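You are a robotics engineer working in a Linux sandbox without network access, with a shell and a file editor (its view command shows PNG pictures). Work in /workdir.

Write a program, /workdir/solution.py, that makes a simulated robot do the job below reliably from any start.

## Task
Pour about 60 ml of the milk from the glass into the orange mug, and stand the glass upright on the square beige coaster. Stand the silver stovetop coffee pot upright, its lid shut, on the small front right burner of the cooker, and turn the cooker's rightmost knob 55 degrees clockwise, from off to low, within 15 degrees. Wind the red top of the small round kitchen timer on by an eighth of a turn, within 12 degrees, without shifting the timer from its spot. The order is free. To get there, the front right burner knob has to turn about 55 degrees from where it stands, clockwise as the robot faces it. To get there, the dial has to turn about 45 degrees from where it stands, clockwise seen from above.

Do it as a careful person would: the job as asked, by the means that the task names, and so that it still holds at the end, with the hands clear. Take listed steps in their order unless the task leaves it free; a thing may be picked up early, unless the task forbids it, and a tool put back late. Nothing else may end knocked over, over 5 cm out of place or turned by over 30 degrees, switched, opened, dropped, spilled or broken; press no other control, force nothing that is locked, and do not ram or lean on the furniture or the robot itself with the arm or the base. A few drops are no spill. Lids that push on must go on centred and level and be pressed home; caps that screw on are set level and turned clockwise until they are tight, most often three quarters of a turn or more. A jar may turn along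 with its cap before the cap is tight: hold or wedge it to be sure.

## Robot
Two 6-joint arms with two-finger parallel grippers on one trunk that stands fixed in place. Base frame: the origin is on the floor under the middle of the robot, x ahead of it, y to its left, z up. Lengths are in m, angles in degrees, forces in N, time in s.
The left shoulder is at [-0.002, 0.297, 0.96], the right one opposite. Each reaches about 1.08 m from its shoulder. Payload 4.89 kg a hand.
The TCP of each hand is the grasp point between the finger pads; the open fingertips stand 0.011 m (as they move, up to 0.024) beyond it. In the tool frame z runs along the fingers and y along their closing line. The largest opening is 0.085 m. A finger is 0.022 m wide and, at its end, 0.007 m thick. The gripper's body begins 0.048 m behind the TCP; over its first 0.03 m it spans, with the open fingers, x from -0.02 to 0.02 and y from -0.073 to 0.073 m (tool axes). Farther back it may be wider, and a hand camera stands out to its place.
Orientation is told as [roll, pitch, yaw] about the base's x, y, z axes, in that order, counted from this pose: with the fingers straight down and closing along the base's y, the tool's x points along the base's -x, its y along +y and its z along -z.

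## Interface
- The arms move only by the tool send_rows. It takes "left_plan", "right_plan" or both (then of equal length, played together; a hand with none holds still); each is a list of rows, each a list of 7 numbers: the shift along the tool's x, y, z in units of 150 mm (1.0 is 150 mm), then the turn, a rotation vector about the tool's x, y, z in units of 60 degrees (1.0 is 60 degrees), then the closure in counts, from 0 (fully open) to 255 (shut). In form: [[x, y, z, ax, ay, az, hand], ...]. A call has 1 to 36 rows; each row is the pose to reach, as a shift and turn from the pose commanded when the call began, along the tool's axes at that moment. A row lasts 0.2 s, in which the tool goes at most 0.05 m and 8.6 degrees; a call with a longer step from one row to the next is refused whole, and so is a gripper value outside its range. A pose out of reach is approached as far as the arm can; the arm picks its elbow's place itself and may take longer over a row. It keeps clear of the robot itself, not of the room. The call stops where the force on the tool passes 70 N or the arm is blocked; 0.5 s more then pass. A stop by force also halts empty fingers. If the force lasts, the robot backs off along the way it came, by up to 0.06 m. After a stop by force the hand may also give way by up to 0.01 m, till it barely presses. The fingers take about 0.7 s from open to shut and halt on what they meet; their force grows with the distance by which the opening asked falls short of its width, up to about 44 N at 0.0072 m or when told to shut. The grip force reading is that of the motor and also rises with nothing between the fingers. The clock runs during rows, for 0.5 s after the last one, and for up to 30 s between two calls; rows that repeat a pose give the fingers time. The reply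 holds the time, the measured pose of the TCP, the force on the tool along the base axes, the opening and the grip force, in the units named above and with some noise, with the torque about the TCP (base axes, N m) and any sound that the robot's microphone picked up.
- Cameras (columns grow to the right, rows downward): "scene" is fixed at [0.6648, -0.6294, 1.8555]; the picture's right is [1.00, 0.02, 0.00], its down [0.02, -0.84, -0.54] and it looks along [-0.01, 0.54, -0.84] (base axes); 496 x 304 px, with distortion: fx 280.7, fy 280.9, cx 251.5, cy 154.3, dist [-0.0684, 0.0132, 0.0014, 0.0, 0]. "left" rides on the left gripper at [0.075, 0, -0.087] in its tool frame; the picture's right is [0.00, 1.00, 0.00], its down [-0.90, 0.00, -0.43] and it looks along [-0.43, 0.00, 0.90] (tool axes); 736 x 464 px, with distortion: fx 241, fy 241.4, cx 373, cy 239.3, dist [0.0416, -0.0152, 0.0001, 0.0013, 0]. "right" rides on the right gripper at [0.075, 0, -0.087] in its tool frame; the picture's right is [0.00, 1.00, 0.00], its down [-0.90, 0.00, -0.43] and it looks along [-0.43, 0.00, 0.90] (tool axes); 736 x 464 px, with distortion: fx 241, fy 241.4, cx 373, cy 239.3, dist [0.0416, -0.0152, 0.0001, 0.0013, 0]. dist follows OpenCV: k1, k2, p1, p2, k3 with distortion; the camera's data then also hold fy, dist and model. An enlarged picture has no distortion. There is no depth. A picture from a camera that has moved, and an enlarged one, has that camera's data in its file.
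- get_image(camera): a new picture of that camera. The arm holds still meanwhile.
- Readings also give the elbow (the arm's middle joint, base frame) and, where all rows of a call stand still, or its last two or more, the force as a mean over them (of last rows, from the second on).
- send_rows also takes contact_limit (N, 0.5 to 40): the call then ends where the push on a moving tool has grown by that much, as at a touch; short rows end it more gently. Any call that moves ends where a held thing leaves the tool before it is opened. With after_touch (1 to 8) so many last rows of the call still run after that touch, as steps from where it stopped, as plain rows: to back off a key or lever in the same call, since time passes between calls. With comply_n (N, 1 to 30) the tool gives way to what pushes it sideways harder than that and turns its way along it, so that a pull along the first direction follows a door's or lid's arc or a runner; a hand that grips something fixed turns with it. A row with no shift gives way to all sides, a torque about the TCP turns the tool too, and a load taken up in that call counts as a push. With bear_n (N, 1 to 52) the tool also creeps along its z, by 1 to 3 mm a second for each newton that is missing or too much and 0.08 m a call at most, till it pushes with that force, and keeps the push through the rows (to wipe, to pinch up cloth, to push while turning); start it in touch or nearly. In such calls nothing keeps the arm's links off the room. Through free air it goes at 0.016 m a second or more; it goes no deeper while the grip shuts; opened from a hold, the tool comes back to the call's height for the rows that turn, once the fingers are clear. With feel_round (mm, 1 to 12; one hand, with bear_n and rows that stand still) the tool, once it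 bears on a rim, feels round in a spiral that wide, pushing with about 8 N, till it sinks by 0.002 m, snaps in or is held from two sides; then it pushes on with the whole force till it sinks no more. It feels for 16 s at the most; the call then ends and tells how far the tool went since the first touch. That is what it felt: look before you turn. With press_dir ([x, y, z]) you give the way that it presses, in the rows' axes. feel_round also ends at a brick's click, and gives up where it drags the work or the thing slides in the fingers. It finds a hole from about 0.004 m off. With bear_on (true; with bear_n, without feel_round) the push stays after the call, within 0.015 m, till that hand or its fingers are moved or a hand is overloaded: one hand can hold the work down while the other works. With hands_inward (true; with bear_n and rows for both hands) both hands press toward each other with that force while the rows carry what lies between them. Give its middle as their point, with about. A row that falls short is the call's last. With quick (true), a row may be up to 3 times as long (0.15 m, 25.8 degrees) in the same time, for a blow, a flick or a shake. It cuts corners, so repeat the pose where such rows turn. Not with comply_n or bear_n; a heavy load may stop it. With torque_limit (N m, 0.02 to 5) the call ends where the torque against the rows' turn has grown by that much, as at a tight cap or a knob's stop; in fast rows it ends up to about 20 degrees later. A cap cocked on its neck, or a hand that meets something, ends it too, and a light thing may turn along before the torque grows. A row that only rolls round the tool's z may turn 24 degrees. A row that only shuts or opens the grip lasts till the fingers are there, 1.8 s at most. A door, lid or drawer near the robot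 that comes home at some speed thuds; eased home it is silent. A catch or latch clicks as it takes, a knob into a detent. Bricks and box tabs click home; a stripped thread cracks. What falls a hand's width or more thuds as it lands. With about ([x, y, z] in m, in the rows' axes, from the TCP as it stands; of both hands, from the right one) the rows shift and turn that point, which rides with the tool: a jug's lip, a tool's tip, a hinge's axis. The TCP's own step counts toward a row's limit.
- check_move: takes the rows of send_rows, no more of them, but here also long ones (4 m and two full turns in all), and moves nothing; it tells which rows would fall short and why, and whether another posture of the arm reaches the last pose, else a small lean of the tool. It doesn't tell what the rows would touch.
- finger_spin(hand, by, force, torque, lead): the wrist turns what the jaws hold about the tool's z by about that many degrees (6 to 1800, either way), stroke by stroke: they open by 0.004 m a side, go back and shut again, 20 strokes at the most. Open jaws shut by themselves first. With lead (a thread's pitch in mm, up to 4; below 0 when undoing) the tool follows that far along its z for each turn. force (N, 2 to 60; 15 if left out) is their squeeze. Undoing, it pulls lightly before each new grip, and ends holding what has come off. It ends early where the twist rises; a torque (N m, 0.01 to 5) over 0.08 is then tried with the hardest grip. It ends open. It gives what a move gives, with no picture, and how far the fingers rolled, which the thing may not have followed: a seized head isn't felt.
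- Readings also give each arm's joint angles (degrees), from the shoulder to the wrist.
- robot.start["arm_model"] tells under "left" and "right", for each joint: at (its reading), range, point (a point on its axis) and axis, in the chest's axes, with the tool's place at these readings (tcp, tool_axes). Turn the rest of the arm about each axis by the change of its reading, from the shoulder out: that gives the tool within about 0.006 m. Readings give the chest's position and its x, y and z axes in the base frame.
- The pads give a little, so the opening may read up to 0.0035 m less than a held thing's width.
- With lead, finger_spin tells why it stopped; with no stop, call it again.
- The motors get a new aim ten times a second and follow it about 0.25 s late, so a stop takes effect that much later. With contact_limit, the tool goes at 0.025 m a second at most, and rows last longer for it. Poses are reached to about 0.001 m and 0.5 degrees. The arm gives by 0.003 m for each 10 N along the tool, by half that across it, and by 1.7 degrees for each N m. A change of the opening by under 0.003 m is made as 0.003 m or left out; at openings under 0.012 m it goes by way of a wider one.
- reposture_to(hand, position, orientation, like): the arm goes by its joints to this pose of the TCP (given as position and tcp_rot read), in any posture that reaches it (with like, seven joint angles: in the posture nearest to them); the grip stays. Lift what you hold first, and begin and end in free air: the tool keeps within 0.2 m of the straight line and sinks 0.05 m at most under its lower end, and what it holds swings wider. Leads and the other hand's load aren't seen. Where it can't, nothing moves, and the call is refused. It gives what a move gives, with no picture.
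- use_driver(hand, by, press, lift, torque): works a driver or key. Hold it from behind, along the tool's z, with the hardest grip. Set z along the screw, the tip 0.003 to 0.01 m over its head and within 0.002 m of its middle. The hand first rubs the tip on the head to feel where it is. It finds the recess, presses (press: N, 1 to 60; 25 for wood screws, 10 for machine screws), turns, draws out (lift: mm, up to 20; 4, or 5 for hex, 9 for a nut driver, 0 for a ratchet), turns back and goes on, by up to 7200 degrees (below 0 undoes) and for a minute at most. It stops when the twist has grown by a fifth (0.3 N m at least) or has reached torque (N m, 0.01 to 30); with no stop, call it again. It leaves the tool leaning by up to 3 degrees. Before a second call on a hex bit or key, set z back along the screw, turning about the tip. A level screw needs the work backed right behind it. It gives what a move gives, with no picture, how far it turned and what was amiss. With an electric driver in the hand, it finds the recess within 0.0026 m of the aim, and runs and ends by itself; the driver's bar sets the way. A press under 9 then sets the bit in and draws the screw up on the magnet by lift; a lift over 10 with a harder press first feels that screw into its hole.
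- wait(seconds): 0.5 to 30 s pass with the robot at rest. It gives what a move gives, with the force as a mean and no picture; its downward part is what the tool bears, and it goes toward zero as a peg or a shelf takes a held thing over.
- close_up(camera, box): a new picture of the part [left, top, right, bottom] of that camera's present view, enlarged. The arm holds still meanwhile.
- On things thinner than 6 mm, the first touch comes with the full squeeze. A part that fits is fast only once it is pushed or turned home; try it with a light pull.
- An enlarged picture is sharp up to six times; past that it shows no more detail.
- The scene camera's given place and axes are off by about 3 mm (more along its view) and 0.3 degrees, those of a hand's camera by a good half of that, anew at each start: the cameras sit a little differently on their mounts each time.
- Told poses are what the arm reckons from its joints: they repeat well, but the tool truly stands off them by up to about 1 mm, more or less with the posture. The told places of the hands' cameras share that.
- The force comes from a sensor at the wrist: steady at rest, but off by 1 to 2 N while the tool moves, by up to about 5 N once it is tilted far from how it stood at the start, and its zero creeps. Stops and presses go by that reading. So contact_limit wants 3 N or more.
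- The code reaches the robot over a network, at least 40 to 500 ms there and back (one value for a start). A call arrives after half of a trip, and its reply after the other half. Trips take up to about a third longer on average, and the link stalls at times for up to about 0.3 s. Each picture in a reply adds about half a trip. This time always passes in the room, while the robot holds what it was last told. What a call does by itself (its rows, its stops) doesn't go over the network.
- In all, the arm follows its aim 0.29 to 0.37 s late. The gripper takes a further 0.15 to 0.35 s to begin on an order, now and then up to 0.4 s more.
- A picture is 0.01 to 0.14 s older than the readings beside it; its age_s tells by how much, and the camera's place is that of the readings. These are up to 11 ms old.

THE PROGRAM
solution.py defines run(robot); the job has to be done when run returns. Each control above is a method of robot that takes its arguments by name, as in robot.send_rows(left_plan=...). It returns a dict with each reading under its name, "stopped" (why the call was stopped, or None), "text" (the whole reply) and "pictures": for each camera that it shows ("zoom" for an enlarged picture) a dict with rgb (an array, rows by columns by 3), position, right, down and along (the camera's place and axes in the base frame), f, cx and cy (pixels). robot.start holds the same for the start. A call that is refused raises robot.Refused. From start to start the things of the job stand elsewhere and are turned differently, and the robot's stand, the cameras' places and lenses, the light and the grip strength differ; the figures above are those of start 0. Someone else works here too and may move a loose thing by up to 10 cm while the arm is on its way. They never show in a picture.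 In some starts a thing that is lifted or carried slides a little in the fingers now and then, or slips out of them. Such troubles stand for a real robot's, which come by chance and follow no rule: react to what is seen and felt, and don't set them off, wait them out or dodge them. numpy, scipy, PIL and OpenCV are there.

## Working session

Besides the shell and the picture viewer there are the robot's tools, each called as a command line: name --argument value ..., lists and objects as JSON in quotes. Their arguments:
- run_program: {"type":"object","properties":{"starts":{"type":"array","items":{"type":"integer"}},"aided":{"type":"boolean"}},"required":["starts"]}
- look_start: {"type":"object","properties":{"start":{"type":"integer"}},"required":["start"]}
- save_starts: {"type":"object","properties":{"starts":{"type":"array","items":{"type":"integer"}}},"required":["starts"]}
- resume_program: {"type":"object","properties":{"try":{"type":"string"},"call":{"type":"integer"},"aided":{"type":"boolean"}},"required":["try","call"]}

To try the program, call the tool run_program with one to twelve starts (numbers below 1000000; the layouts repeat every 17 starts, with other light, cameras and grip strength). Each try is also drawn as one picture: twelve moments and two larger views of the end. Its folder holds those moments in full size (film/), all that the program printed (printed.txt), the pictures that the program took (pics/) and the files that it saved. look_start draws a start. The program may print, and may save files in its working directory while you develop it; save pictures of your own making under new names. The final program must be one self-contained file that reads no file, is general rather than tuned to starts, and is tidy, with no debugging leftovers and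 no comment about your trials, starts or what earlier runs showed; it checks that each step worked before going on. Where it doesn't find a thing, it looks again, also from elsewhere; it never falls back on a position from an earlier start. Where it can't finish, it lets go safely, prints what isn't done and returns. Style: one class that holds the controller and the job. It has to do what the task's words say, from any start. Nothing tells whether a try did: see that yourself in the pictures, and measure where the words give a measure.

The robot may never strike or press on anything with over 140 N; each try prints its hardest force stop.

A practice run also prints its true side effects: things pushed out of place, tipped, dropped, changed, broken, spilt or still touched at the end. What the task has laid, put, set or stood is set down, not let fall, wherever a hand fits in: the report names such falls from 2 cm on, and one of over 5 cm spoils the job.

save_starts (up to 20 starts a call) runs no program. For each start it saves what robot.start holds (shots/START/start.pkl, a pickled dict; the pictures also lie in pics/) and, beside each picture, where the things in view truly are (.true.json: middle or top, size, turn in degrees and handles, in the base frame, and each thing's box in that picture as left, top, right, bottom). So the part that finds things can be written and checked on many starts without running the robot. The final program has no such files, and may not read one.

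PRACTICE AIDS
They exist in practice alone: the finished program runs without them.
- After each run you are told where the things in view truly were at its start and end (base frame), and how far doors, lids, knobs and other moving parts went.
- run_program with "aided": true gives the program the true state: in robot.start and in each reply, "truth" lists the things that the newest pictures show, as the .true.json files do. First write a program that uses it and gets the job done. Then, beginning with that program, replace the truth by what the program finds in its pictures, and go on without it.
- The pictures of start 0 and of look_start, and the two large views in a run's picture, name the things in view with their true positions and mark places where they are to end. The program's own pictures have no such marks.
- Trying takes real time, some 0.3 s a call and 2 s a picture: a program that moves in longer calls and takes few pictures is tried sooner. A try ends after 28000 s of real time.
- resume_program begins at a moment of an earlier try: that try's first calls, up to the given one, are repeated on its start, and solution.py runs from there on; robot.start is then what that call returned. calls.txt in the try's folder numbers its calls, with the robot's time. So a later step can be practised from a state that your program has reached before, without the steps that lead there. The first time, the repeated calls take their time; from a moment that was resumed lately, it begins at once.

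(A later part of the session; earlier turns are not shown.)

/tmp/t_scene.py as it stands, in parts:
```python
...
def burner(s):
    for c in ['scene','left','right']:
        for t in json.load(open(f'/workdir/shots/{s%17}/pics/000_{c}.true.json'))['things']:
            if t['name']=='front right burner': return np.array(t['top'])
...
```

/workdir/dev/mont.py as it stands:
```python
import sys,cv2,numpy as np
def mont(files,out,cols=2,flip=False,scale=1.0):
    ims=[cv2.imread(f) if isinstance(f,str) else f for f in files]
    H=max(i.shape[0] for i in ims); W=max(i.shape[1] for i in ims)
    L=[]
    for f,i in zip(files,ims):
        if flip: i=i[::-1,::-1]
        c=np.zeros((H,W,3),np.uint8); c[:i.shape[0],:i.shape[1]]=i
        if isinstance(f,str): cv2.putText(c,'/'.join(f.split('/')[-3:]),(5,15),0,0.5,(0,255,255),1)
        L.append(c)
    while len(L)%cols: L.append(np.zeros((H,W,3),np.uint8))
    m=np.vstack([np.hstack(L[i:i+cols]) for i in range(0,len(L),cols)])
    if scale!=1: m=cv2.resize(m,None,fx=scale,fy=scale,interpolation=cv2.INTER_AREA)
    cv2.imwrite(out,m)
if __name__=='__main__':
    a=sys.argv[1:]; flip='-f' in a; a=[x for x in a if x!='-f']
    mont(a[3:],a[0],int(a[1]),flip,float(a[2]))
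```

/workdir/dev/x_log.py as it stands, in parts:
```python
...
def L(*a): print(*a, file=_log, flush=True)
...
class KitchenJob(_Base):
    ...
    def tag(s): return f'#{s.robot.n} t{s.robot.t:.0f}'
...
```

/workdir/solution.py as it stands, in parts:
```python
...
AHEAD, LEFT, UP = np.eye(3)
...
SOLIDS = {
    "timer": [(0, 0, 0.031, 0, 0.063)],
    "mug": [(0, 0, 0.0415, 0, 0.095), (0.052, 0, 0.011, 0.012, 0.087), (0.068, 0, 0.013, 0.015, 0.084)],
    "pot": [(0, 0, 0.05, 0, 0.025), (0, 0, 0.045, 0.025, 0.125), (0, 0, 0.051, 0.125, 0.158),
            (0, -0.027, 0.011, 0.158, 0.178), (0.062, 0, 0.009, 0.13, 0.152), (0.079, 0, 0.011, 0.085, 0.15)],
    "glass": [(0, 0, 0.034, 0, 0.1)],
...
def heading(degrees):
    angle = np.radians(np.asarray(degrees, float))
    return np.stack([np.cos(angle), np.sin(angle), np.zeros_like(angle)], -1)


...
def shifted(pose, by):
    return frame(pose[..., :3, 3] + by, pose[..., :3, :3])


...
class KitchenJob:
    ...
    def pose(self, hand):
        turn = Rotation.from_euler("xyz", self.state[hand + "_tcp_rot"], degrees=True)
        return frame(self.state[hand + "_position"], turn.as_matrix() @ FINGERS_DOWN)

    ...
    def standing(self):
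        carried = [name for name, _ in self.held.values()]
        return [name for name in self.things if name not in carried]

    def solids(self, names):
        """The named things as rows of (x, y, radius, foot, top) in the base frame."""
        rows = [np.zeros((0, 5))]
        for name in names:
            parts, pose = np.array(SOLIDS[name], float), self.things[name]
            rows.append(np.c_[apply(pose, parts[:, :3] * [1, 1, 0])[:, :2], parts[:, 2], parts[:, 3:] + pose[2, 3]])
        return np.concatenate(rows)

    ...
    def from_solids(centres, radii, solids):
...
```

```bash
cd /workdir; grep -H "^pour az" runs/01[23]*/printed.txt | sed 's/runs.//; s/printed.txt://' | cut -c1-200; ls runs/013_start47; sed -n 60,100p runs/013_start47/calls.txt | cut -c1-200
```

```text
012_start36/pour az 38 gamma 50 lift 18 onset 54.8 end 71.5 milk 119.5 -> [] N [3.98 3.95 3.22 3.25]
012_start37/pour az 10 gamma 70 lift 9 onset 57.4 end 74.5 milk 107.7 -> [45.2] N [2.58 2.61 2.08 2.09]
012_start38/pour az 2 gamma -40 lift 10 onset 55.5 end 72.2 milk 116.6 -> [51.2] N [5.72 5.72 5.38 5.39]
012_start39/pour az 15 gamma -60 lift 14 onset 50.0 end 67.1 milk 138.0 -> [77.] N [4.22 4.23 3.54 3.55]
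012_start40/pour az 33 gamma 70 lift 10 onset 55.3 end 72.0 milk 117.4 -> [54.9] N [4.05 4.07 3.44 3.43]
012_start41/pour az 28 gamma 60 lift 15 onset 47.0 end 64.9 milk 148.1 -> [47.4] N [4.32 4.31 3.51 3.51]
012_start45/pour az 5 gamma 90 lift 9 onset 55.5 end 72.2 milk 116.6 -> [] N [2.86 2.87 2.32 2.33]
012_start46/pour az 18 gamma 60 lift 15 onset 46.7 end 64.7 milk 149.0 -> [87.9] N [2.46 2.47 1.77 1.75]
012_start49/pour az 22 gamma 60 lift 12 onset 53.7 end 70.4 milk 124.0 -> [63.9] N [5.44 5.41 4.63 4.61]
012_start51/pour az 21 gamma -80 lift 24 onset 48.8 end 66.2 milk 142.2 -> [79.3] N [4.62 4.63 3.63 3.61]
013_start42/pour az 24 gamma 70 lift 11 onset 57.6 end 73.9 milk 106.9 -> [106.9 106.9 103.7 106.9 106.9] N []
013_start42/pour az 24 gamma -70 lift 25 onset 57.6 end 73.9 milk 106.9 -> [106.9 106.9 103.7 106.9 106.9 106.1] N [3.63 3.63]
013_start42/pour az 34 gamma 70 lift 24 onset 57.6 end 73.9 milk 106.9 -> [106.9 106.9 103.7 106.9 106.9 106.1] N []
013_start42/pour az 24 gamma -70 lift 23 onset 57.6 end 73.9 milk 106.9 -> [48.2] N [3.62 3.59 2.27 2.25]
013_start44/pour az 43 gamma 50 lift 13 onset 55.6 end 71.5 milk 116.2 -> [56.4] N [5.01 5.04 4.35 4.39]
013_start47/pour az 20 gamma 80 lift 26 onset 51.7 end 67.8 milk 131.8 -> [] N [11.63 11.62 11.84 11.81]
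013_start48/pour az 26 gamma 60 lift 14 onset 53.4 end 69.3 milk 125.2 -> [67.8] N [3.45 3.45 2.83 2.79]
013_start53/pour az 38 gamma 50 lift 23 onset 48.4 end 65.2 milk 143.5 -> [] N [ 0.58  0.56 -0.6  -0.59]
013_start54/pour az 0 gamma -50 lift 12 onset 55.9 end 71.9 milk 114.6 -> [52.7] N [1.59 1.56 0.82 0.81]
013_start58/pour az 8 gamma -60 lift 31 onset 46.8 end 64.1 milk 148.6 -> [89.4] N [4.23 4.19 3.6  3.58]
013_start60/pour az 36 gamma 70 lift 31 onset 48.0 end 65.0 milk 144.8 -> [] N [-0.74 -0.71 -1.28 -1.32]
013_start62/pour az 15 gamma 70 lift 16 onset 50.0 end 66.4 milk 138.0 -> [80.8] N [3.42 3.46 2.31 2.32]
013_start67/pour az 23 gamma 60 lift 17 onset 48.0 end 65.0 milk 144.8 -> [87.9] N [3.52 3.53 3.52 3.52]
calls.txt
film
film.png
log.txt
pics
printed.txt
solution.py
60 64.0 s close_up
61 65.6 s send_rows
62 65.8 s close_up
63 67.0 s send_rows
64 70.8 s send_rows
65 71.0 s close_up
66 73.2 s send_rows
67 74.6 s send_rows
68 74.8 s close_up
69 77.3 s send_rows
70 77.5 s close_up
71 77.8 s close_up
72 78.1 s close_up
73 78.4 s close_up
74 79.1 s close_up
75 79.4 s close_up
76 79.7 s close_up
77 80.0 s close_up
78 80.3 s close_up
79 81.7 s send_rows
80 83.2 s wait
81 84.7 s wait
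82 86.1 s wait
83 90.1 s send_rows
84 90.3 s close_up
85 90.7 s close_up
86 90.9 s close_up
87 91.2 s close_up
88 98.6 s send_rows
89 103.8 s send_rows
90 105.2 s wait
91 106.7 s wait
92 106.9 s close_up
93 110.3 s send_rows
94 110.5 s close_up
95 110.8 s close_up
96 111.1 s close_up
97 111.4 s close_up
98 114.6 s send_rows
99 116.0 s send_rows
100 118.4 s send_rows
```

```bash
cd /workdir; cat /tmp/h.py | head -60; python3 - <<'E'
import re,glob,collections,numpy as np
d=collections.defaultdict(list)
for f in sorted(glob.glob('runs/0*/log.txt')):
    s=int(re.search(r'start(\d+)',f).group(1)); seen={}
    for l in open(f):
        m=re.match(r'#(\d+) t(\d+) inspect (\w+) ([\d.]+) \[(.*?)\]',l)
        if m and float(m.group(4))>0.5 and m.group(3) not in seen and int(m.group(2))<15:
            seen[m.group(3)]=np.array(m.group(5).split(),float)[:2]
    d[s%17].append((f.split('/')[1],seen))
for k in sorted(d):
    print('layout',k,[n for n,_ in d[k]])
    for name in ('timer','mug','pot','glass','coaster','shaker'):
        P=np.array([s[name] for _,s in d[k] if name in s])
        if len(P) and np.ptp(P,axis=0).max()>0.015: print('   ',name,P.tolist())
E
```

```text
import sys, json, glob, pickle
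src=''.join(open(f'/workdir/dev/p_{n}.py').read() for n in ('head','prof','eye','ctl','see','job'))
exec(src)
from PIL import Image
np.set_printoptions(precision=3,suppress=True,linewidth=200)
def pic(path):
    d=json.load(open(path.replace('.png','.json'))); d['rgb']=np.array(Image.open(path).convert('RGB')); d['position']=np.array(d['position']); return d
def undist(p):
    lens=np.array([[p['f'],0,p['cx']],[0,p.get('fy',p['f']),p['cy']],[0,0,1]])
    return cv2.undistort(p['rgb'],lens,np.array(p['dist'],float)) if 'dist' in p else p['rgb'].copy()
def draw(img,view,a,b,col=(0,255,0),k=1):
    for p,q in zip(project(view,a).reshape(-1,2),project(view,b).reshape(-1,2)):
        cv2.line(img,tuple(((p+.5)*k*16-8).astype(int)),tuple(((q+.5)*k*16-8).astype(int)),col,1,cv2.LINE_AA,4)
sys.path.insert(0,'/workdir/dev'); from zooms import zoom_files
import functools
@functools.cache
def start_truth(s):
    T={}
    for c in ['scene','left','right']:
        for t in json.load(open(f'/workdir/shots/{s%17}/pics/000_{c}.true.json'))['things']: T.setdefault(t['name'],t)
    out={}
    for n,k,off in (('glass','milk glass',0),('mug','mug',0.0195),('pot','stovetop coffee pot',0.019),('timer','kitchen timer',0),('coaster','coaster',0)):
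        p=np.array(T[k]['centre'])-off*heading(T[k]['yaw']); p[2]=T[k]['foot_top_z'][0]; out[n]=frame(p,spin(UP,T[k]['yaw']))
    return out
_d=pickle.load(open('/workdir/shots/0/start.pkl','rb')); _p=_d['pictures']['left']
MOUNT=np.linalg.inv(frame(_d['left_position'],Rotation.from_euler('xyz',_d['left_tcp_rot'],degrees=True).as_matrix()@FINGERS_DOWN))@frame(_p['position'],np.array([_p['right'],_p['down'],_p['along']]).T)
def tool_of(p): return frame(p['position'],np.array([p['right'],p['down'],p['along']]).T)@np.linalg.inv(MOUNT)
@functools.cache
def cal(run,cam):
    if cam=='scene': return np.zeros(3)
    p=pic(f'/workdir/runs/{run}/pics/000_{cam}.png'); view=prepare(p,np.zeros(3))
    edges=strokes(apply(tool_of(p),np.r_[HAND_EDGES,HAND_EDGES*[1,-1,1]]),8)
    f,m=best_of(lambda e,sl: edge_match(view,*(q-(e@view['axes'])[:,None] for q in edges),sl),np.zeros(3),[0.0075]*3,[0.0015]*3,0.0002)
    return f if m>0.4 else np.zeros(3)
def zview(run,call,cam):
    p=pic(zoom_files(run)[call]); v=prepare(p,cal(run,cam)); v['rgb']=p['rgb'].copy(); v['tool']=tool_of(p); return v
def show(imgs,cols,scale=1):
    H=max(i.shape[0] for i in imgs); W=max(i.shape[1] for i in imgs)
    imgs=[np.pad(i,((0,H-i.shape[0]),(0,W-i.shape[1]),(0,0))) for i in imgs]; imgs+=[imgs[0]*0]*(-len(imgs)%cols)
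    m=np.vstack([np.hstack(imgs[i:i+cols]) for i in range(0,len(imgs),cols)]); Image.fromarray(cv2.resize(m,None,fx=scale,fy=scale,interpolation=cv2.INTER_AREA)).save('/tmp/m.png')
layout 0 ['009_start17', '011_start34', '012_start51']
layout 1 ['008_start18', '009_start35', '011_start52']
layout 2 ['010_start19', '012_start36', '013_start53']
layout 3 ['010_start20', '012_start37', '013_start54']
layout 4 ['010_start21', '012_start38']
layout 5 ['010_start22', '012_start39']
layout 6 ['010_start23', '012_start40']
layout 7 ['010_start24', '012_start41', '013_start58']
layout 8 ['010_start25', '013_start42']
layout 9 ['008_start26', '009_start43', '013_start60']
layout 10 ['010_start27', '013_start44']
layout 11 ['011_start28', '012_start45', '013_start62']
layout 12 ['011_start29', '012_start46']
layout 13 ['011_start30', '013_start47']
layout 14 ['011_start31', '013_start48']
layout 15 ['011_start32', '012_start49']
layout 16 ['009_start33', '011_start50', '013_start67']
```

```bash
cd /workdir; cat dev/zooms.py; sed -n 68,112p runs/013_start42/calls.txt | tr '\n' ';'; ls runs/013_start42/pics | tr '\n' ' ' | cut -c1-1500
```

```text
"""python3 dev/zooms.py cols scale run:call,call ... -> /tmp/m.png (call numbers of calls.txt)"""
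import sys,glob,subprocess
def zoom_files(r):
    Z=sorted(glob.glob(f'/workdir/runs/{r}/pics/*_zoom.png'))
    calls=[int(l.split()[0]) for l in open(f'/workdir/runs/{r}/calls.txt') if 'close_up' in l]
    return dict(zip(calls,Z))
if __name__=='__main__':
    fs=[]
    for a in sys.argv[3:]:
        r,ns=a.split(':'); Z=zoom_files(r)
        fs+=[Z[int(n)] for n in ns.split(',')]
    subprocess.run(['python3','/workdir/dev/mont.py','/tmp/m.png',*sys.argv[1:3],*fs])
68 77.9 s send_rows;69 78.0 s close_up;70 81.4 s send_rows;71 81.6 s close_up;72 81.9 s close_up;73 82.2 s close_up;74 82.5 s close_up;75 83.2 s close_up;76 83.5 s close_up;77 90.8 s send_rows;78 90.9 s close_up;79 91.3 s close_up;80 91.6 s close_up;81 91.8 s close_up;82 92.5 s close_up;83 93.9 s send_rows;84 95.4 s wait;85 96.8 s wait;86 98.3 s wait;87 102.3 s send_rows;88 102.5 s close_up;89 102.8 s close_up;90 103.1 s close_up;91 103.3 s close_up;92 110.7 s send_rows;93 110.9 s close_up;94 111.2 s close_up;95 111.5 s close_up;96 111.8 s close_up;97 120.4 s send_rows;98 120.6 s close_up;99 120.9 s close_up;100 121.2 s close_up;101 121.5 s close_up;102 122.3 s close_up;103 123.6 s send_rows;104 125.1 s wait;105 126.6 s wait;106 128.0 s wait;107 132.0 s send_rows;108 132.2 s close_up;109 132.6 s close_up;110 132.8 s close_up;111 133.1 s close_up;112 140.5 s send_rows;000_left.json 000_left.png 000_right.json 000_right.png 000_scene.json 000_scene.png 003_left.json 003_left.png 004_right.json 004_right.png 006_zoom.json 006_zoom.png 007_zoom.json 007_zoom.png 008_zoom.json 008_zoom.png 009_zoom.json 009_zoom.png 010_zoom.json 010_zoom.png 011_zoom.json 011_zoom.png 012_zoom.json 012_zoom.png 013_zoom.json 013_zoom.png 014_zoom.json 014_zoom.png 015_zoom.json 015_zoom.png 016_zoom.json 016_zoom.png 018_zoom.json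 018_zoom.png 019_zoom.json 019_zoom.png 020_zoom.json 020_zoom.png 021_zoom.json 021_zoom.png 022_zoom.json 022_zoom.png 023_zoom.json 023_zoom.png 024_zoom.json 024_zoom.png 025_zoom.json 025_zoom.png 026_zoom.json 026_zoom.png 027_zoom.json 027_zoom.png 028_zoom.json 028_zoom.png 030_zoom.json 030_zoom.png 031_zoom.json 031_zoom.png 035_zoom.json 035_zoom.png 036_zoom.json 036_zoom.png 037_zoom.json 037_zoom.png 038_zoom.json 038_zoom.png 039_zoom.json 039_zoom.png 040_zoom.json 040_zoom.png 042_zoom.json 042_zoom.png 051_zoom.json 051_zoom.png 052_zoom.json 052_zoom.png 053_zoom.json 053_zoom.png 058_zoom.json 058_zoom.png 062_zoom.json 062_zoom.png 063_zoom.json 063_zoom.png 064_zoom.json 064_zoom.png 068_zoom.json 068_zoom.png 069_zoom.json 069_zoom.png 070_zoom.json 070_zoom.png 071_zoom.json 071_zoom.png 074_zoom.json 074_zoom.png 078_zoom.json 078_zoom.png 081_zoom.json 081_zoom.png 084_zoom.json 084_zoom.png 085_zoom.json 085_zoom.png 086_zoom.json 086_zoom.png 087_zoom.json 087_zoom.png 088_zoom.json 088_zoom.png 089_zoom.
```

```bash
cd /workdir; python3 dev/zooms.py 3 0.7 013_start42:69,71,78,88,93,108
```

```text
(no output)
```

View /tmp/m.png

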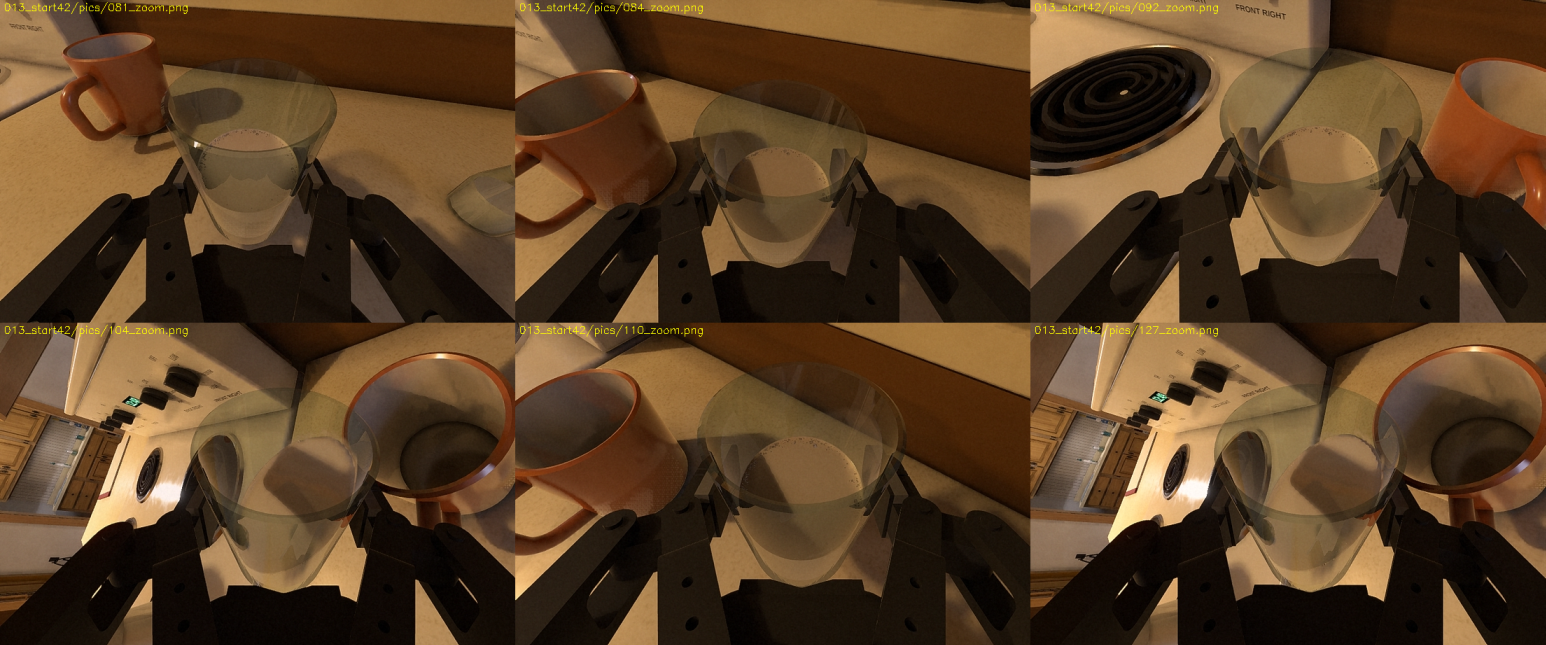

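```bash
cd /workdir; grep -l "watch True" runs/*/log.txt; cat dev/build.sh; cat > dev/x_move.py <<'E'


# DEV: falsified beliefs stand in for things that were moved
_Logged = KitchenJob
class KitchenJob(_Logged):
    def __init__(s, robot):
        super().__init__(robot); s.rng = np.random.default_rng(int(robot.start['pictures']['scene']['rgb'].sum()) % 10**6); s.done = set(); s.blind = 0
        s.late = s.rng.random() < 0.4; print('late', s.late)
    def falsify(s, name):
        if name in s.done or name not in s.things: return
        s.done.add(name); others = s.solids([n for n in s.standing() if n != name])
        for _ in range(200):
            by = heading(s.rng.uniform(0, 360)) * s.rng.uniform(0.03, 0.1); pose = shifted(s.things[name], by); rel = pose[:2, 3] - s.burner[:2]
            if s.from_solids(pose[None, None, :3, 3] + 0.003 * UP, SOLIDS[name][0][2], others)[0] > 0.04 and -0.08 < rel[0] < 0.34 and rel[1] < -0.25:
                s.things[name] = pose; L(s.tag(), 'FALSIFY', name, np.round(by, 3)); s.blind = s.late and name in ('pot', 'glass'); return
    def watch(s):
        if s.blind: s.blind = 0; return False
        return super().watch()
    def place_pot(s): s.falsify('pot'); super().place_pot()
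    def serve_milk(s): s.falsify('glass'); super().serve_milk()
    def pour(s, hand): s.falsify('mug'); return super().pour(hand)
    def deliver(s, hand):
        if s.held[hand][0] == 'glass': s.falsify('coaster')
        super().deliver(hand)
    def wind_timer(s): s.falsify('timer'); super().wind_timer()
E
cat dev/x_log.py dev/x_move.py > /tmp/x.py; dev/build.sh /tmp/x.py; tail -5 solution.py; python3 -c "import ast;ast.parse(open('solution.py').read())"
```

```text
runs/008_start18/log.txt
runs/008_start26/log.txt
runs/010_start25/log.txt
runs/011_start28/log.txt
runs/011_start32/log.txt
runs/011_start34/log.txt
#!/bin/sh
cd /workdir; cat dev/p_head.py dev/p_prof.py dev/p_eye.py dev/p_ctl.py dev/p_see.py dev/p_job.py "$@" > solution.py
    def pour(s, hand): s.falsify('mug'); return super().pour(hand)
    def deliver(s, hand):
        if s.held[hand][0] == 'glass': s.falsify('coaster')
        super().deliver(hand)
    def wind_timer(s): s.falsify('timer'); super().wind_timer()
```

run_program --starts '[0,3,5,8,11,14]' --aided true

```text
start 0: the program ran to its end; ended at 431 s after 363 calls; force stops 0; side effects: none; picture: runs/014_start0/film.png
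truly, at the start (base frame, m): milk glass middle [0.96, -0.265, 0.96], turned 173.0 degrees; mug middle [0.956, -0.074, 0.958], turned -154.0 degrees; coaster middle [0.732, -0.392, 0.913], turned 144.0 degrees; stovetop coffee pot middle [0.757, 0.025, 0.985], turned 54.0 degrees; front right burner top [0.645, 0.28, 0.928], turned -90.0 degrees; front right burner knob middle [1.005, 0.16, 1.05], turned to 0.0 degrees (shut 0.0, open 165.0); dial middle [0.691, -0.279, 0.958], turned to 0.0 degrees (shut 0.0, open 355.0); kitchen timer middle [0.691, -0.279, 0.927], turned -5.0 degrees
truly, at the end (base frame, m): milk glass middle [0.732, -0.394, 0.967], turned 148.0 degrees; mug middle [0.956, -0.074, 0.958], turned -154.0 degrees; coaster middle [0.732, -0.392, 0.913], turned 144.0 degrees; stovetop coffee pot middle [0.66, 0.293, 1.003], turned 39.0 degrees; front right burner top [0.645, 0.28, 0.928], turned -90.0 degrees; front right burner knob middle [1.005, 0.16, 1.05], turned to 56.1 degrees (shut 0.0, open 165.0); dial middle [0.692, -0.279, 0.958], turned to 45.4 degrees (shut 0.0, open 355.0); kitchen timer middle [0.692, -0.279, 0.927], turned -6.0 degrees; stovetop coffee pot lid middle [0.646, 0.279, 1.083], turned to -0.0 degrees (shut 0.0, open 105.0)
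truly, parts that move: front right burner knob turns from 0 (shut) to 165 (open) degrees: 0 at the start, 0 to 56.1 on the way, 56.1 at the end; dial turns from 0 (shut) to 355 (open) degrees: 0 at the start, 0 to 46.8 on the way, 45.4 at the end; stovetop coffee pot lid turns from 0 (shut) to 105 (open) degrees: -0 at the start, -0 to -0 on the way, -0 at the end; pan cabinet drawer slides from 0 (shut) to 404 (open) mm: 0 at the start, 0 to 0 on the way, 0 at the end; back right burner knob turns from 0 (shut) to 165 (open) degrees: 0 at the start, 0 to 0 on the way, 0 at the end; oven knob turns from 0 (shut) to 240 (open) degrees: 0 at the start, 0 to 0 on the way, 0 at the end; cloves shaker flap turns from 0 (shut) to 130 (open) degrees: -0 at the start, -0 to -0 on the way, -0 at the end; nutmeg shaker flap turns from 0 (shut) to 130 (open) degrees: -0 at the start, -0 to -0 on the way, -0 at the end
late False
Trouble: something has been moved.
Trouble: something has been moved.
pour az 33 gamma 80 lift 27 onset 48.2 end 65.0 milk 144.3 -> [145.6 144.8 143.1 143.9 143.9] N []
pour az 21 gamma -80 lift 29 onset 48.3 end 65.1 milk 143.9 -> [84.] N [6.65 6.65 6.29 6.29]
Trouble: the timer is not where it was.
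poured 60.7 of 144 knob 55 wound 46 t 430
The job is done.

start 3: the program ran to its end; ended at 293 s after 388 calls; force stops 0; side effects: none; picture: runs/014_start3/film.png
truly, at the start (base frame, m): milk glass middle [0.624, -0.113, 0.96], turned 28.0 degrees; mug middle [0.792, -0.163, 0.958], turned -17.0 degrees; coaster middle [0.448, -0.411, 0.913], turned 17.0 degrees; stovetop coffee pot middle [0.568, 0.049, 0.985], turned -149.0 degrees; front right burner top [0.545, 0.33, 0.928], turned -90.0 degrees; front right burner knob middle [0.905, 0.21, 1.05], turned to 0.0 degrees (shut 0.0, open 165.0); dial middle [0.471, -0.215, 0.958], turned to 0.0 degrees (shut 0.0, open 355.0); kitchen timer middle [0.471, -0.215, 0.927], turned -29.0 degrees; stovetop coffee pot lid middle [0.583, 0.061, 1.065], turned to -0.0 degrees (shut 0.0, open 105.0); salt shaker middle [0.788, -0.4, 0.944], turned 90.0 degrees
truly, at the end (base frame, m): milk glass middle [0.444, -0.409, 0.967], turned 12.0 degrees; mug middle [0.792, -0.163, 0.958], turned -17.0 degrees; coaster middle [0.448, -0.411, 0.913], turned 17.0 degrees; stovetop coffee pot middle [0.564, 0.32, 1.003], turned -35.0 degrees; front right burner top [0.545, 0.33, 0.928], turned -90.0 degrees; front right burner knob middle [0.905, 0.21, 1.05], turned to 55.5 degrees (shut 0.0, open 165.0); dial middle [0.472, -0.215, 0.958], turned to 45.9 degrees (shut 0.0, open 355.0); kitchen timer middle [0.472, -0.215, 0.927], turned -30.0 degrees; stovetop coffee pot lid middle [0.547, 0.33, 1.083], turned to -0.0 degrees (shut 0.0, open 105.0)
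truly, parts that move: front right burner knob turns from 0 (shut) to 165 (open) degrees: 0 at the start, 0 to 55.5 on the way, 55.5 at the end; dial turns from 0 (shut) to 355 (open) degrees: 0 at the start, 0 to 46.8 on the way, 45.9 at the end; stovetop coffee pot lid turns from 0 (shut) to 105 (open) degrees: -0 at the start, -0 to -0 on the way, -0 at the end; pan cabinet drawer slides from 0 (shut) to 404 (open) mm: 0 at the start, 0 to 0 on the way, 0 at the end; back right burner knob turns from 0 (shut) to 165 (open) degrees: 0 at the start, 0 to 0 on the way, 0 at the end; oven knob turns from 0 (shut) to 240 (open) degrees: 0 at the start, 0 to 0 on the way, 0 at the end
late True
Trouble: the pot is not where it was.
Trouble: the glass is not where it was.
pour az 3 gamma -50 lift 16 onset 48.7 end 65.4 milk 142.7 -> [142.2 141.4 143.9 143.1 141.4] N []
pour az 10 gamma -50 lift 16 onset 48.8 end 65.5 milk 142.2 -> [81.6] N [4.15 4.14 4.2  4.19]
Trouble: the timer is not where it was.
poured 60.6 of 142 knob 55 wound 47 t 293
The job is done.

start 5: the program ran to its end; ended at 296 s after 308 calls; force stops 0; side effects: none; picture: runs/014_start5/film.png
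truly, at the start (base frame, m): milk glass middle [0.682, -0.489, 0.96], turned 84.0 degrees; mug middle [0.852, -0.066, 0.958], turned -114.0 degrees; coaster middle [0.892, -0.374, 0.913], turned 13.0 degrees; stovetop coffee pot middle [0.665, -0.054, 0.985], turned -134.0 degrees; front right burner top [0.595, 0.23, 0.928], turned -90.0 degrees; front right burner knob middle [0.955, 0.11, 1.05], turned to 0.0 degrees (shut 0.0, open 165.0); dial middle [0.514, -0.138, 0.958], turned to 0.0 degrees (shut 0.0, open 355.0); kitchen timer middle [0.514, -0.138, 0.927], turned 102.0 degrees; stovetop coffee pot lid middle [0.677, -0.039, 1.065], turned to -0.0 degrees (shut 0.0, open 105.0)
truly, at the end (base frame, m): milk glass middle [0.895, -0.376, 0.967], turned 83.0 degrees; mug middle [0.852, -0.066, 0.958], turned -114.0 degrees; coaster middle [0.892, -0.374, 0.913], turned 13.0 degrees; stovetop coffee pot middle [0.592, 0.213, 1.003], turned -102.0 degrees; front right burner top [0.595, 0.23, 0.928], turned -90.0 degrees; front right burner knob middle [0.955, 0.11, 1.05], turned to 55.8 degrees (shut 0.0, open 165.0); dial middle [0.514, -0.138, 0.958], turned to 44.6 degrees (shut 0.0, open 355.0); kitchen timer middle [0.514, -0.138, 0.927], turned 102.0 degrees; stovetop coffee pot lid middle [0.594, 0.232, 1.083], turned to -0.0 degrees (shut 0.0, open 105.0)
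truly, parts that move: front right burner knob turns from 0 (shut) to 165 (open) degrees: 0 at the start, 0 to 55.8 on the way, 55.8 at the end; dial turns from 0 (shut) to 355 (open) degrees: 0 at the start, 0 to 46.6 on the way, 44.6 at the end; stovetop coffee pot lid turns from 0 (shut) to 105 (open) degrees: -0 at the start, -0 to -0 on the way, -0 at the end; oven knob turns from 0 (shut) to 240 (open) degrees: 0 at the start, 0 to 0 on the way, 0 at the end; back right burner knob turns from 0 (shut) to 165 (open) degrees: 0 at the start, 0 to 0 on the way, 0 at the end; pan cabinet drawer slides from 0 (shut) to 404 (open) mm: 0 at the start, 0 to 0 on the way, 0 at the end; nutmeg shaker flap turns from 0 (shut) to 130 (open) degrees: -0 at the start, -0 to -0 on the way, -0 at the end
late True
Trouble: the pot is not where it was.
Trouble: the glass is not where it was.
pour az 5 gamma -50 lift 16 onset 48.9 end 65.6 milk 141.8 -> [141.4 142.2 142.2 141.4 140.6] N []
pour az 25 gamma -60 lift 23 onset 49.0 end 65.7 milk 141.4 -> [84.7] N [4.69 4.66 4.39 4.41]
Trouble: the timer is not where it was.
poured 56.7 of 141 knob 54 wound 46 t 296
The job is done.

start 8: the program ran to its end; ended at 221 s after 270 calls; force stops 0; side effects: none; picture: runs/014_start8/film.png
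truly, at the start (base frame, m): milk glass middle [0.801, -0.211, 0.96], turned -50.0 degrees; mug middle [0.871, -0.048, 0.958], turned -173.0 degrees; coaster middle [0.555, -0.429, 0.913], turned 51.0 degrees; stovetop coffee pot middle [0.673, 0.05, 0.985], turned 108.0 degrees; front right burner top [0.595, 0.33, 0.928], turned -90.0 degrees; front right burner knob middle [0.955, 0.21, 1.05], turned to 0.0 degrees (shut 0.0, open 165.0); dial middle [0.53, -0.089, 0.958], turned to 0.0 degrees (shut 0.0, open 355.0); kitchen timer middle [0.53, -0.089, 0.927], turned -151.0 degrees; stovetop coffee pot lid middle [0.681, 0.032, 1.065], turned to -0.0 degrees (shut 0.0, open 105.0)
truly, at the end (base frame, m): milk glass middle [0.552, -0.426, 0.967], turned -80.0 degrees; mug middle [0.871, -0.048, 0.958], turned -173.0 degrees; coaster middle [0.555, -0.429, 0.913], turned 51.0 degrees; stovetop coffee pot middle [0.591, 0.35, 1.003], turned 100.0 degrees; front right burner top [0.595, 0.33, 0.928], turned -90.0 degrees; front right burner knob middle [0.955, 0.21, 1.05], turned to 55.8 degrees (shut 0.0, open 165.0); dial middle [0.529, -0.089, 0.958], turned to 45.6 degrees (shut 0.0, open 355.0); kitchen timer middle [0.529, -0.089, 0.927], turned -151.0 degrees; stovetop coffee pot lid middle [0.595, 0.331, 1.083], turned to -0.0 degrees (shut 0.0, open 105.0)
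truly, parts that move: front right burner knob turns from 0 (shut) to 165 (open) degrees: 0 at the start, 0 to 55.8 on the way, 55.8 at the end; dial turns from 0 (shut) to 355 (open) degrees: 0 at the start, 0 to 46.6 on the way, 45.6 at the end; stovetop coffee pot lid turns from 0 (shut) to 105 (open) degrees: -0 at the start, -0 to -0 on the way, -0 at the end; pan cabinet drawer slides from 0 (shut) to 404 (open) mm: 0 at the start, 0 to 0 on the way, 0 at the end; back right burner knob turns from 0 (shut) to 165 (open) degrees: 0 at the start, 0 to 0 on the way, 0 at the end; oven knob turns from 0 (shut) to 240 (open) degrees: 0 at the start, 0 to 0 on the way, 0 at the end; cloves shaker flap turns from 0 (shut) to 130 (open) degrees: -0 at the start, -0 to -0 on the way, -0 at the end; dill shaker flap turns from 0 (shut) to 130 (open) degrees: -0 at the start, -0 to -0 on the way, -0 at the end
late False
Trouble: something has been moved.
Trouble: something has been moved.
pour az 21 gamma 60 lift 13 onset 54.4 end 70.3 milk 121.1 -> [121.5 120.7 119.9 123.1 122.3] N []
pour az 24 gamma 70 lift 13 onset 54.3 end 70.2 milk 121.5 -> [61.7] N [2.14 2.14 0.94 0.95]
Trouble: the timer is not where it was.
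poured 60.2 of 122 knob 55 wound 46 t 221
The job is done.

start 11: the program ran to its end; ended at 638 s after 558 calls; force stops 0; side effects: moka pot tipped; spilled 141 ml or g; moka pot was dropped, not set down; something was spilt; picture: runs/014_start11/film.png
truly, at the start (base frame, m): milk glass middle [0.742, -0.479, 0.96], turned -91.0 degrees; mug middle [0.936, -0.179, 0.958], turned 173.0 degrees; coaster middle [0.677, -0.318, 0.913], turned -23.0 degrees; stovetop coffee pot middle [0.866, 0.035, 0.985], turned 13.0 degrees; front right burner top [0.645, 0.28, 0.928], turned -90.0 degrees; front right burner knob middle [1.005, 0.16, 1.05], turned to 0.0 degrees (shut 0.0, open 165.0); dial middle [0.623, -0.006, 0.958], turned to 0.0 degrees (shut 0.0, open 355.0); kitchen timer middle [0.623, -0.006, 0.927], turned -60.0 degrees
truly, at the end (base frame, m): milk glass middle [0.673, -0.318, 0.967], turned -71.0 degrees; mug middle [0.936, -0.179, 0.958], turned 173.0 degrees; coaster middle [0.677, -0.318, 0.913], turned -23.0 degrees; stovetop coffee pot middle [0.259, 0.233, 0.04], turned 89.0 degrees; front right burner top [0.645, 0.28, 0.928], turned -90.0 degrees; front right burner knob middle [1.005, 0.16, 1.05], turned to 56.2 degrees (shut 0.0, open 165.0); dial middle [0.623, -0.006, 0.958], turned to 36.7 degrees (shut 0.0, open 355.0); kitchen timer middle [0.623, -0.006, 0.927], turned -60.0 degrees
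truly, parts that move: front right burner knob turns from 0 (shut) to 165 (open) degrees: 0 at the start, 0 to 56.2 on the way, 56.2 at the end; dial turns from 0 (shut) to 355 (open) degrees: 0 at the start, 0 to 47.1 on the way, 36.7 at the end; stovetop coffee pot lid turns from 0 (shut) to 105 (open) degrees: -0 at the start, -0 to -0 on the way, -0 at the end; back right burner knob turns from 0 (shut) to 165 (open) degrees: 0 at the start, 0 to 0 on the way, 0 at the end; pan cabinet drawer slides from 0 (shut) to 404 (open) mm: 0 at the start, 0 to 0 on the way, 0 at the end; oven knob turns from 0 (shut) to 240 (open) degrees: 0 at the start, 0 to 0 on the way, 0 at the end; nutmeg shaker flap turns from 0 (shut) to 130 (open) degrees: -0 at the start, -0 to -0 on the way, -0 at the end; pepper shaker flap turns from 0 (shut) to 130 (open) degrees: -0 at the start, -0 to -0 on the way, -0 at the end
late True
Trouble: the pot is not where it was.
Trouble: the glass is not where it was.
Trouble: the pot is not where it was.
pour az 19 gamma 60 lift 13 onset 55.4 end 71.3 milk 117.0 -> [122.3 114.2 115.8 118.2] N []
pour az 25 gamma 70 lift 25 onset 55.4 end 71.3 milk 117.0 -> [] N [-1.99 -2.   -3.06 -3.05]
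Trouble: something has been moved.
Trouble: something has been moved.
Trouble: something has been moved.
Trouble: the timer is not where it was.
Trouble: something has been moved.
Trouble: something has been moved.
Trouble: something has been moved.
poured 68.8 of 117 knob 56 wound 46 t 618
Not done: the coffee pot is not on its burner.

start 14: the program ran to its end; ended at 620 s after 557 calls; force stops 0; side effects: none; picture: runs/014_start14/film.png
truly, at the start (base frame, m): milk glass middle [0.807, -0.203, 0.96], turned -103.0 degrees; mug middle [0.825, -0.038, 0.958], turned 155.0 degrees; coaster middle [0.496, -0.386, 0.913], turned 3.0 degrees; stovetop coffee pot middle [0.661, 0.033, 0.985], turned 5.0 degrees; front right burner top [0.595, 0.28, 0.928], turned -90.0 degrees; front right burner knob middle [0.955, 0.16, 1.05], turned to 0.0 degrees (shut 0.0, open 165.0); dial middle [0.533, -0.137, 0.958], turned to 0.0 degrees (shut 0.0, open 355.0); kitchen timer middle [0.533, -0.137, 0.927], turned 119.0 degrees; stovetop coffee pot lid middle [0.642, 0.029, 1.065], turned to -0.0 degrees (shut 0.0, open 105.0)
truly, at the end (base frame, m): milk glass middle [0.52, -0.366, 0.967], turned -135.0 degrees; mug middle [0.825, -0.038, 0.958], turned 155.0 degrees; coaster middle [0.496, -0.386, 0.913], turned 3.0 degrees; stovetop coffee pot middle [0.614, 0.287, 1.003], turned 10.0 degrees; front right burner top [0.595, 0.28, 0.928], turned -90.0 degrees; front right burner knob middle [0.955, 0.16, 1.05], turned to 56.0 degrees (shut 0.0, open 165.0); dial middle [0.534, -0.137, 0.958], turned to 31.4 degrees (shut 0.0, open 355.0); kitchen timer middle [0.534, -0.137, 0.927], turned 118.0 degrees; stovetop coffee pot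 lid middle [0.596, 0.282, 1.083], turned to -0.0 degrees (shut 0.0, open 105.0)
truly, parts that move: front right burner knob turns from 0 (shut) to 165 (open) degrees: 0 at the start, 0 to 56 on the way, 56 at the end; dial turns from 0 (shut) to 355 (open) degrees: 0 at the start, 0 to 46.4 on the way, 31.4 at the end; stovetop coffee pot lid turns from 0 (shut) to 105 (open) degrees: -0 at the start, -0 to -0 on the way, -0 at the end; pan cabinet drawer slides from 0 (shut) to 404 (open) mm: 0 at the start, 0 to 0 on the way, 0 at the end; back right burner knob turns from 0 (shut) to 165 (open) degrees: 0 at the start, 0 to 0 on the way, 0 at the end; oven knob turns from 0 (shut) to 240 (open) degrees: 0 at the start, 0 to 0 on the way, 0 at the end
late False
Trouble: something has been moved.
Trouble: something has been moved.
pour az 24 gamma 50 lift 16 onset 49.5 end 66.1 milk 139.7 -> [138.9 141.4 140.6 138.  138. ] N []
pour az 25 gamma 60 lift 17 onset 49.8 end 66.2 milk 138.9 -> [75.4] N [6.12 6.14 5.41 5.39]
Trouble: the timer is not where it was.
Trouble: the coaster was not found.
Trouble: the coaster was not found.
Trouble: the coaster was not found.
poured 60.4 of 139 knob 55 wound 45 t 610
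Not done: the glass is not on the coaster.
```

```bash
cd /workdir; head -90 runs/014_start11/log.txt | cut -c1-170
```

```text
#4 t4 cooker [0.648768 0.28592  0.928   ] [3.8 5.9 0. ]
#10 t4 inspect timer 0.88 [ 0.626 -0.005  0.91 ] yaw 0 err [2.6 1.1 0. ] [0.88 0.82 0.87]
#13 t4 inspect mug 0.87 [ 0.961 -0.181  0.91 ] yaw 175 err [5.9 0.5 0. ] dyaw 2 [0.87 0.82 0.73]
#16 t4 inspect pot 0.74 [0.853 0.029 0.91 ] yaw 13 err [ 5.1 -1.6  0. ] dyaw 0 [0.74 0.65 0.69]
#19 t4 inspect glass 0.83 [ 0.744 -0.478  0.91 ] yaw 0 err [2.4 0.9 0. ] [0.83 0.63 0.81]
#22 t4 inspect coaster 0.93 [ 0.68  -0.317  0.91 ] yaw -23 err [2.8 1.4 0. ] [0.93 0.78 0.93]
#24 t4 inspect shaker 0.58 [ 0.986 -0.45   0.91 ] yaw 0 [0.58 0.54]
#25 t4 errors {'left': array([ 0.1, -0.1,  1. ]), 'right': array([-0.5, -2. , -0.7]), 'scene': array([-3.7, -3.5, -2.8])}
#25 t4 == place_pot
#25 t4 FALSIFY pot [-0.046 -0.016  0.   ]
#25 t4 take pot left 0.081
#28 t31 spot pot False 0.22 [0.807 0.013 0.91 ] yaw 13 err [-40.7 -17.5   0. ] dyaw 0 far 0.68 
#28 t31 RECOVER
#36 t40 inspect pot 0.74 [0.853 0.029 0.91 ] yaw 14 err [ 5.3 -1.5  0. ] dyaw 1 [0.74 0.63 0.71]
#39 t40 inspect pot 0.13 [0.821 0.015 0.91 ] yaw 40 err [-26.4 -15.5   0. ] dyaw 27 [0.05 0.13 0.  ]
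#39 t40 watch True 0.8s
#42 t40 inspect timer 0.87 [ 0.626 -0.005  0.91 ] yaw 0 err [2.9 1.4 0. ] [0.87 0.8  0.86]
#45 t40 inspect mug 0.87 [ 0.961 -0.181  0.91 ] yaw 176 err [5.9 0.5 0. ] dyaw 3 [0.87 0.81 0.74]
#48 t40 inspect pot 0.74 [0.853 0.029 0.91 ] yaw 14 err [ 5.6 -1.5  0. ] dyaw 1 [0.74 0.63 0.72]
#51 t40 inspect glass 0.82 [ 0.744 -0.478  0.91 ] yaw 0 err [2.1 1.2 0. ] [0.82 0.63 0.81]
#54 t40 inspect coaster 0.93 [ 0.68  -0.317  0.91 ] yaw -23 err [2.8 1.1 0. ] [0.93 0.78 0.91]
#56 t40 inspect shaker 0.59 [ 0.986 -0.45   0.91 ] yaw 0 [0.59 0.52]
#56 t40 == serve_milk
#56 t40 FALSIFY glass [-0.068  0.012  0.   ]
#56 t40 plan pour az 15 gamma 80 lift 30 onset 48.0 end 74.0
#56 t40 take glass right 0.0635
#59 t64 spot glass False 0.13 [ 0.676 -0.466  0.91 ] yaw 0 err [-65.9  13.1   0. ] far 0.29 []
#59 t64 RECOVER
#67 t72 inspect glass 0.82 [ 0.744 -0.478  0.91 ] yaw 0 err [1.6 1.1 0. ] [0.82 0.67 0.8 ]
#70 t72 inspect glass 0.15 [ 0.687 -0.456  0.91 ] yaw 0 err [-54.6  23.1   0. ] [0.13 0.13 0.15]
#70 t72 watch True 0.8s
#73 t72 inspect timer 0.88 [ 0.626 -0.005  0.91 ] yaw 0 err [2.8 1.1 0. ] [0.88 0.81 0.87]
#76 t72 inspect mug 0.86 [ 0.96  -0.181  0.91 ] yaw 175 err [4.8 0.5 0. ] dyaw 2 [0.86 0.82 0.73]
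#79 t72 inspect pot 0.73 [0.853 0.029 0.91 ] yaw 15 err [ 5.3 -1.5  0. ] dyaw 2 [0.73 0.64 0.72]
#82 t72 inspect glass 0.82 [ 0.744 -0.478  0.91 ] yaw 0 err [1.6 1.1 0. ] [0.82 0.66 0.79]
#85 t72 inspect coaster 0.92 [ 0.68  -0.316  0.91 ] yaw -23 err [2.6 1.8 0. ] [0.92 0.78 0.91]
#87 t72 inspect shaker 0.57 [ 0.986 -0.45   0.91 ] yaw 0 err [ 3.7 -0.1  0. ] [0.57 0.52]
#87 t72 == place_pot
#87 t72 take pot left 0.081
#92 t97 watch False 0.5s
#93 t97 spot pot True 0.69 [0.85  0.028 0.91 ] yaw 15 err [ 2.1 -2.6  0. ] dyaw 2 far 0.69 
#95 t102 spot pot True 0.59 [0.849 0.029 0.91 ] yaw 15 err [ 1.3 -1.8  0. ] dyaw 2 far 0.59 
#99 t112 load pot  0.0808 [0.849 0.029 0.93 ] yaw 15 err [ 1.3 -1.4  0.6] dyaw 1 tilt 0 
#100 t118 load pot  0.0844 [0.648 0.285 0.953] yaw 25 err [ 6.3 -4.  28. ] dyaw -3 TILT 9 tilt 0 
#103 t118 watch False 0.5s
   #104 t122.1 ['stopped in row 4 (left hand): the force on the tool changed ']
   #105 t123.5 ['stopped in row 2 (left hand): the force on the tool changed ']
   #106 t125.0 ['stopped in row 3 (left hand): the force on the tool changed ']
#109 t130 spot pot False 0.17 [0.648 0.286 0.928] yaw 25 err [118.3 -23.4  -6. ] dyaw -9 TILT 4 far 0.20 
#109 t130 RECOVER
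   #111 t136.8 ['heard: thud']
#117 t137 inspect pot 0.57 [0.538 0.238 0.92 ] yaw 70 err [279.1  23.5 960. ] dyaw -19 TILT 90 [0.57 0.15 0.13]
#120 t137 inspect pot 0.0 [0.633 0.272 0.928] yaw 32 err [374.7  57.8 968. ] dyaw -57 TILT 90 [0. 0. 0.]
#120 t137 watch True 1.0s
#123 t137 inspect timer 0.88 [ 0.625 -0.005  0.91 ] yaw 0 err [2.2 1.1 0. ] [0.88 0.79 0.87]
#126 t137 inspect mug 0.88 [ 0.96  -0.181  0.91 ] yaw 175 err [5.1 0.5 0. ] dyaw 2 [0.88 0.81 0.87]
#129 t137 inspect pot 0.56 [0.536 0.238 0.92 ] yaw 68 err [277.1  23.5 960. ] dyaw -21 TILT 90 [0.56 0.14 0.12]
#132 t137 inspect glass 0.83 [ 0.744 -0.478  0.91 ] yaw 0 err [1.6 1.1 0. ] [0.83 0.66 0.79]
#135 t137 inspect coaster 0.94 [ 0.679 -0.317  0.91 ] yaw -23 err [2.3 1.4 0. ] [0.94 0.79 0.9 ]
#137 t137 inspect shaker 0.56 [ 0.986 -0.45   0.91 ] yaw 0 err [3.7 0.4 0. ] [0.56 0.54]
#137 t137 == serve_milk
#137 t137 plan pour az 15 gamma 80 lift 30 onset 48.0 end 74.0
#137 t137 take glass right 0.0635
#142 t162 watch False 0.6s
#143 t162 spot glass True 0.57 [ 0.744 -0.477  0.91 ] yaw 0 err [1.7 2.2 0. ] far 0.57 [122.3]
#145 t167 spot glass True 0.48 [ 0.746 -0.479  0.91 ] yaw 0 err [4.3 0.2 0. ] far 0.48 [114.2]
#148 t173 spot glass True 0.48 [ 0.744 -0.478  0.91 ] yaw 0 err [2.3 1.1 0. ] far 0.48 [115.8]
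#151 t178 load glass  0.0625 [ 0.745 -0.478  0.93 ] yaw 0 err [ 2.5  1.1 -0.4] tilt 0 [118.2]
#151 t178 FALSIFY mug [-0.08   0.041  0.   ]
#151 t178 plan pour az 19 gamma 60 lift 13 onset 55.4 end 71.3
#153 t183 load glass slid 0.0644 [ 0.852 -0.284  0.933] yaw 24 err [ 4.   3.  -0.6] TILT 1 tilt 3 [118.2]
#159 t183 inspect mug 0.87 [ 0.958 -0.177  0.91 ] yaw 175 err [2.5 4.  0. ] dyaw 2 [0.87 0.71 0.86]
#162 t183 inspect mug 0.27 [ 0.867 -0.139  0.91 ] yaw -37 err [-88.6  42.8   0. ] dyaw 150 [0.14 0.27 0.  ]
#162 t183 watch True 1.1s
#162 t183 plan pour az 25 gamma 70 lift 25 onset 55.4 end 71.3
#164 t194 load glass  0.0644 [ 0.965 -0.327  0.952] yaw 30 err [4.  2.7 0.3] TILT 4 tilt 0 [118.2]
#169 t194 inspect shaker 0.35 [ 0.974 -0.418  0.91 ] yaw 0 err [-7.8 31.6  0. ] [0.35 0.28]
#171 t194 inspect shaker 0.24 [ 0.998 -0.386  0.91 ] yaw 0 err [16.2 64.2  0. ] [0.19 0.24]
#171 t194 watch False 0.9s
#172 t194 spot mug True 0.68 [ 0.956 -0.176  0.91 ] yaw 175 err [0.8 5.8 0. ] dyaw 2 far 0.68 
#178 t211 load glass  0.0644 [ 0.961 -0.287  1.004] yaw 23 err [ 4.2  0.2 30.2] TILT 47 tilt 45 [118.2]
#183 t211 inspect shaker 0.19 [ 1.006 -0.518  0.91 ] yaw 0 err [ 23.9 -67.9   0. ] [0.19 0.1 ]
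#183 t211 watch False 0.8s
#188 t232 load glass  0.0644 [ 0.964 -0.325  0.952] yaw 30 err [3.3 2.5 0.5] TILT 4 tilt 0 []
#188 t232 FALSIFY coaster [ 0.009 -0.039  0.   ]
#190 t237 load glass  0.0644 [ 0.688 -0.356  0.942] yaw 10 err [ 4.3  1.3 -0.2] TILT 4 tilt 0 []
#196 t237 inspect coaster 0.83 [ 0.678 -0.316  0.91 ] yaw -23 err [1.1 2.5 0. ] [0.83 0.   0.79]
#199 t237 inspect coaster 0.0 [ 0.674 -0.37   0.91 ] yaw -39 err [ -2.7 -51.8   0. ] [0. 0. 0.]
#199 t237 watch True 1.1s
#201 t246 load glass  0.0644 [ 0.678 -0.316  0.942] yaw 15 err [ 3.9  1.4 -0.4] TILT 4 tilt 0 []
```

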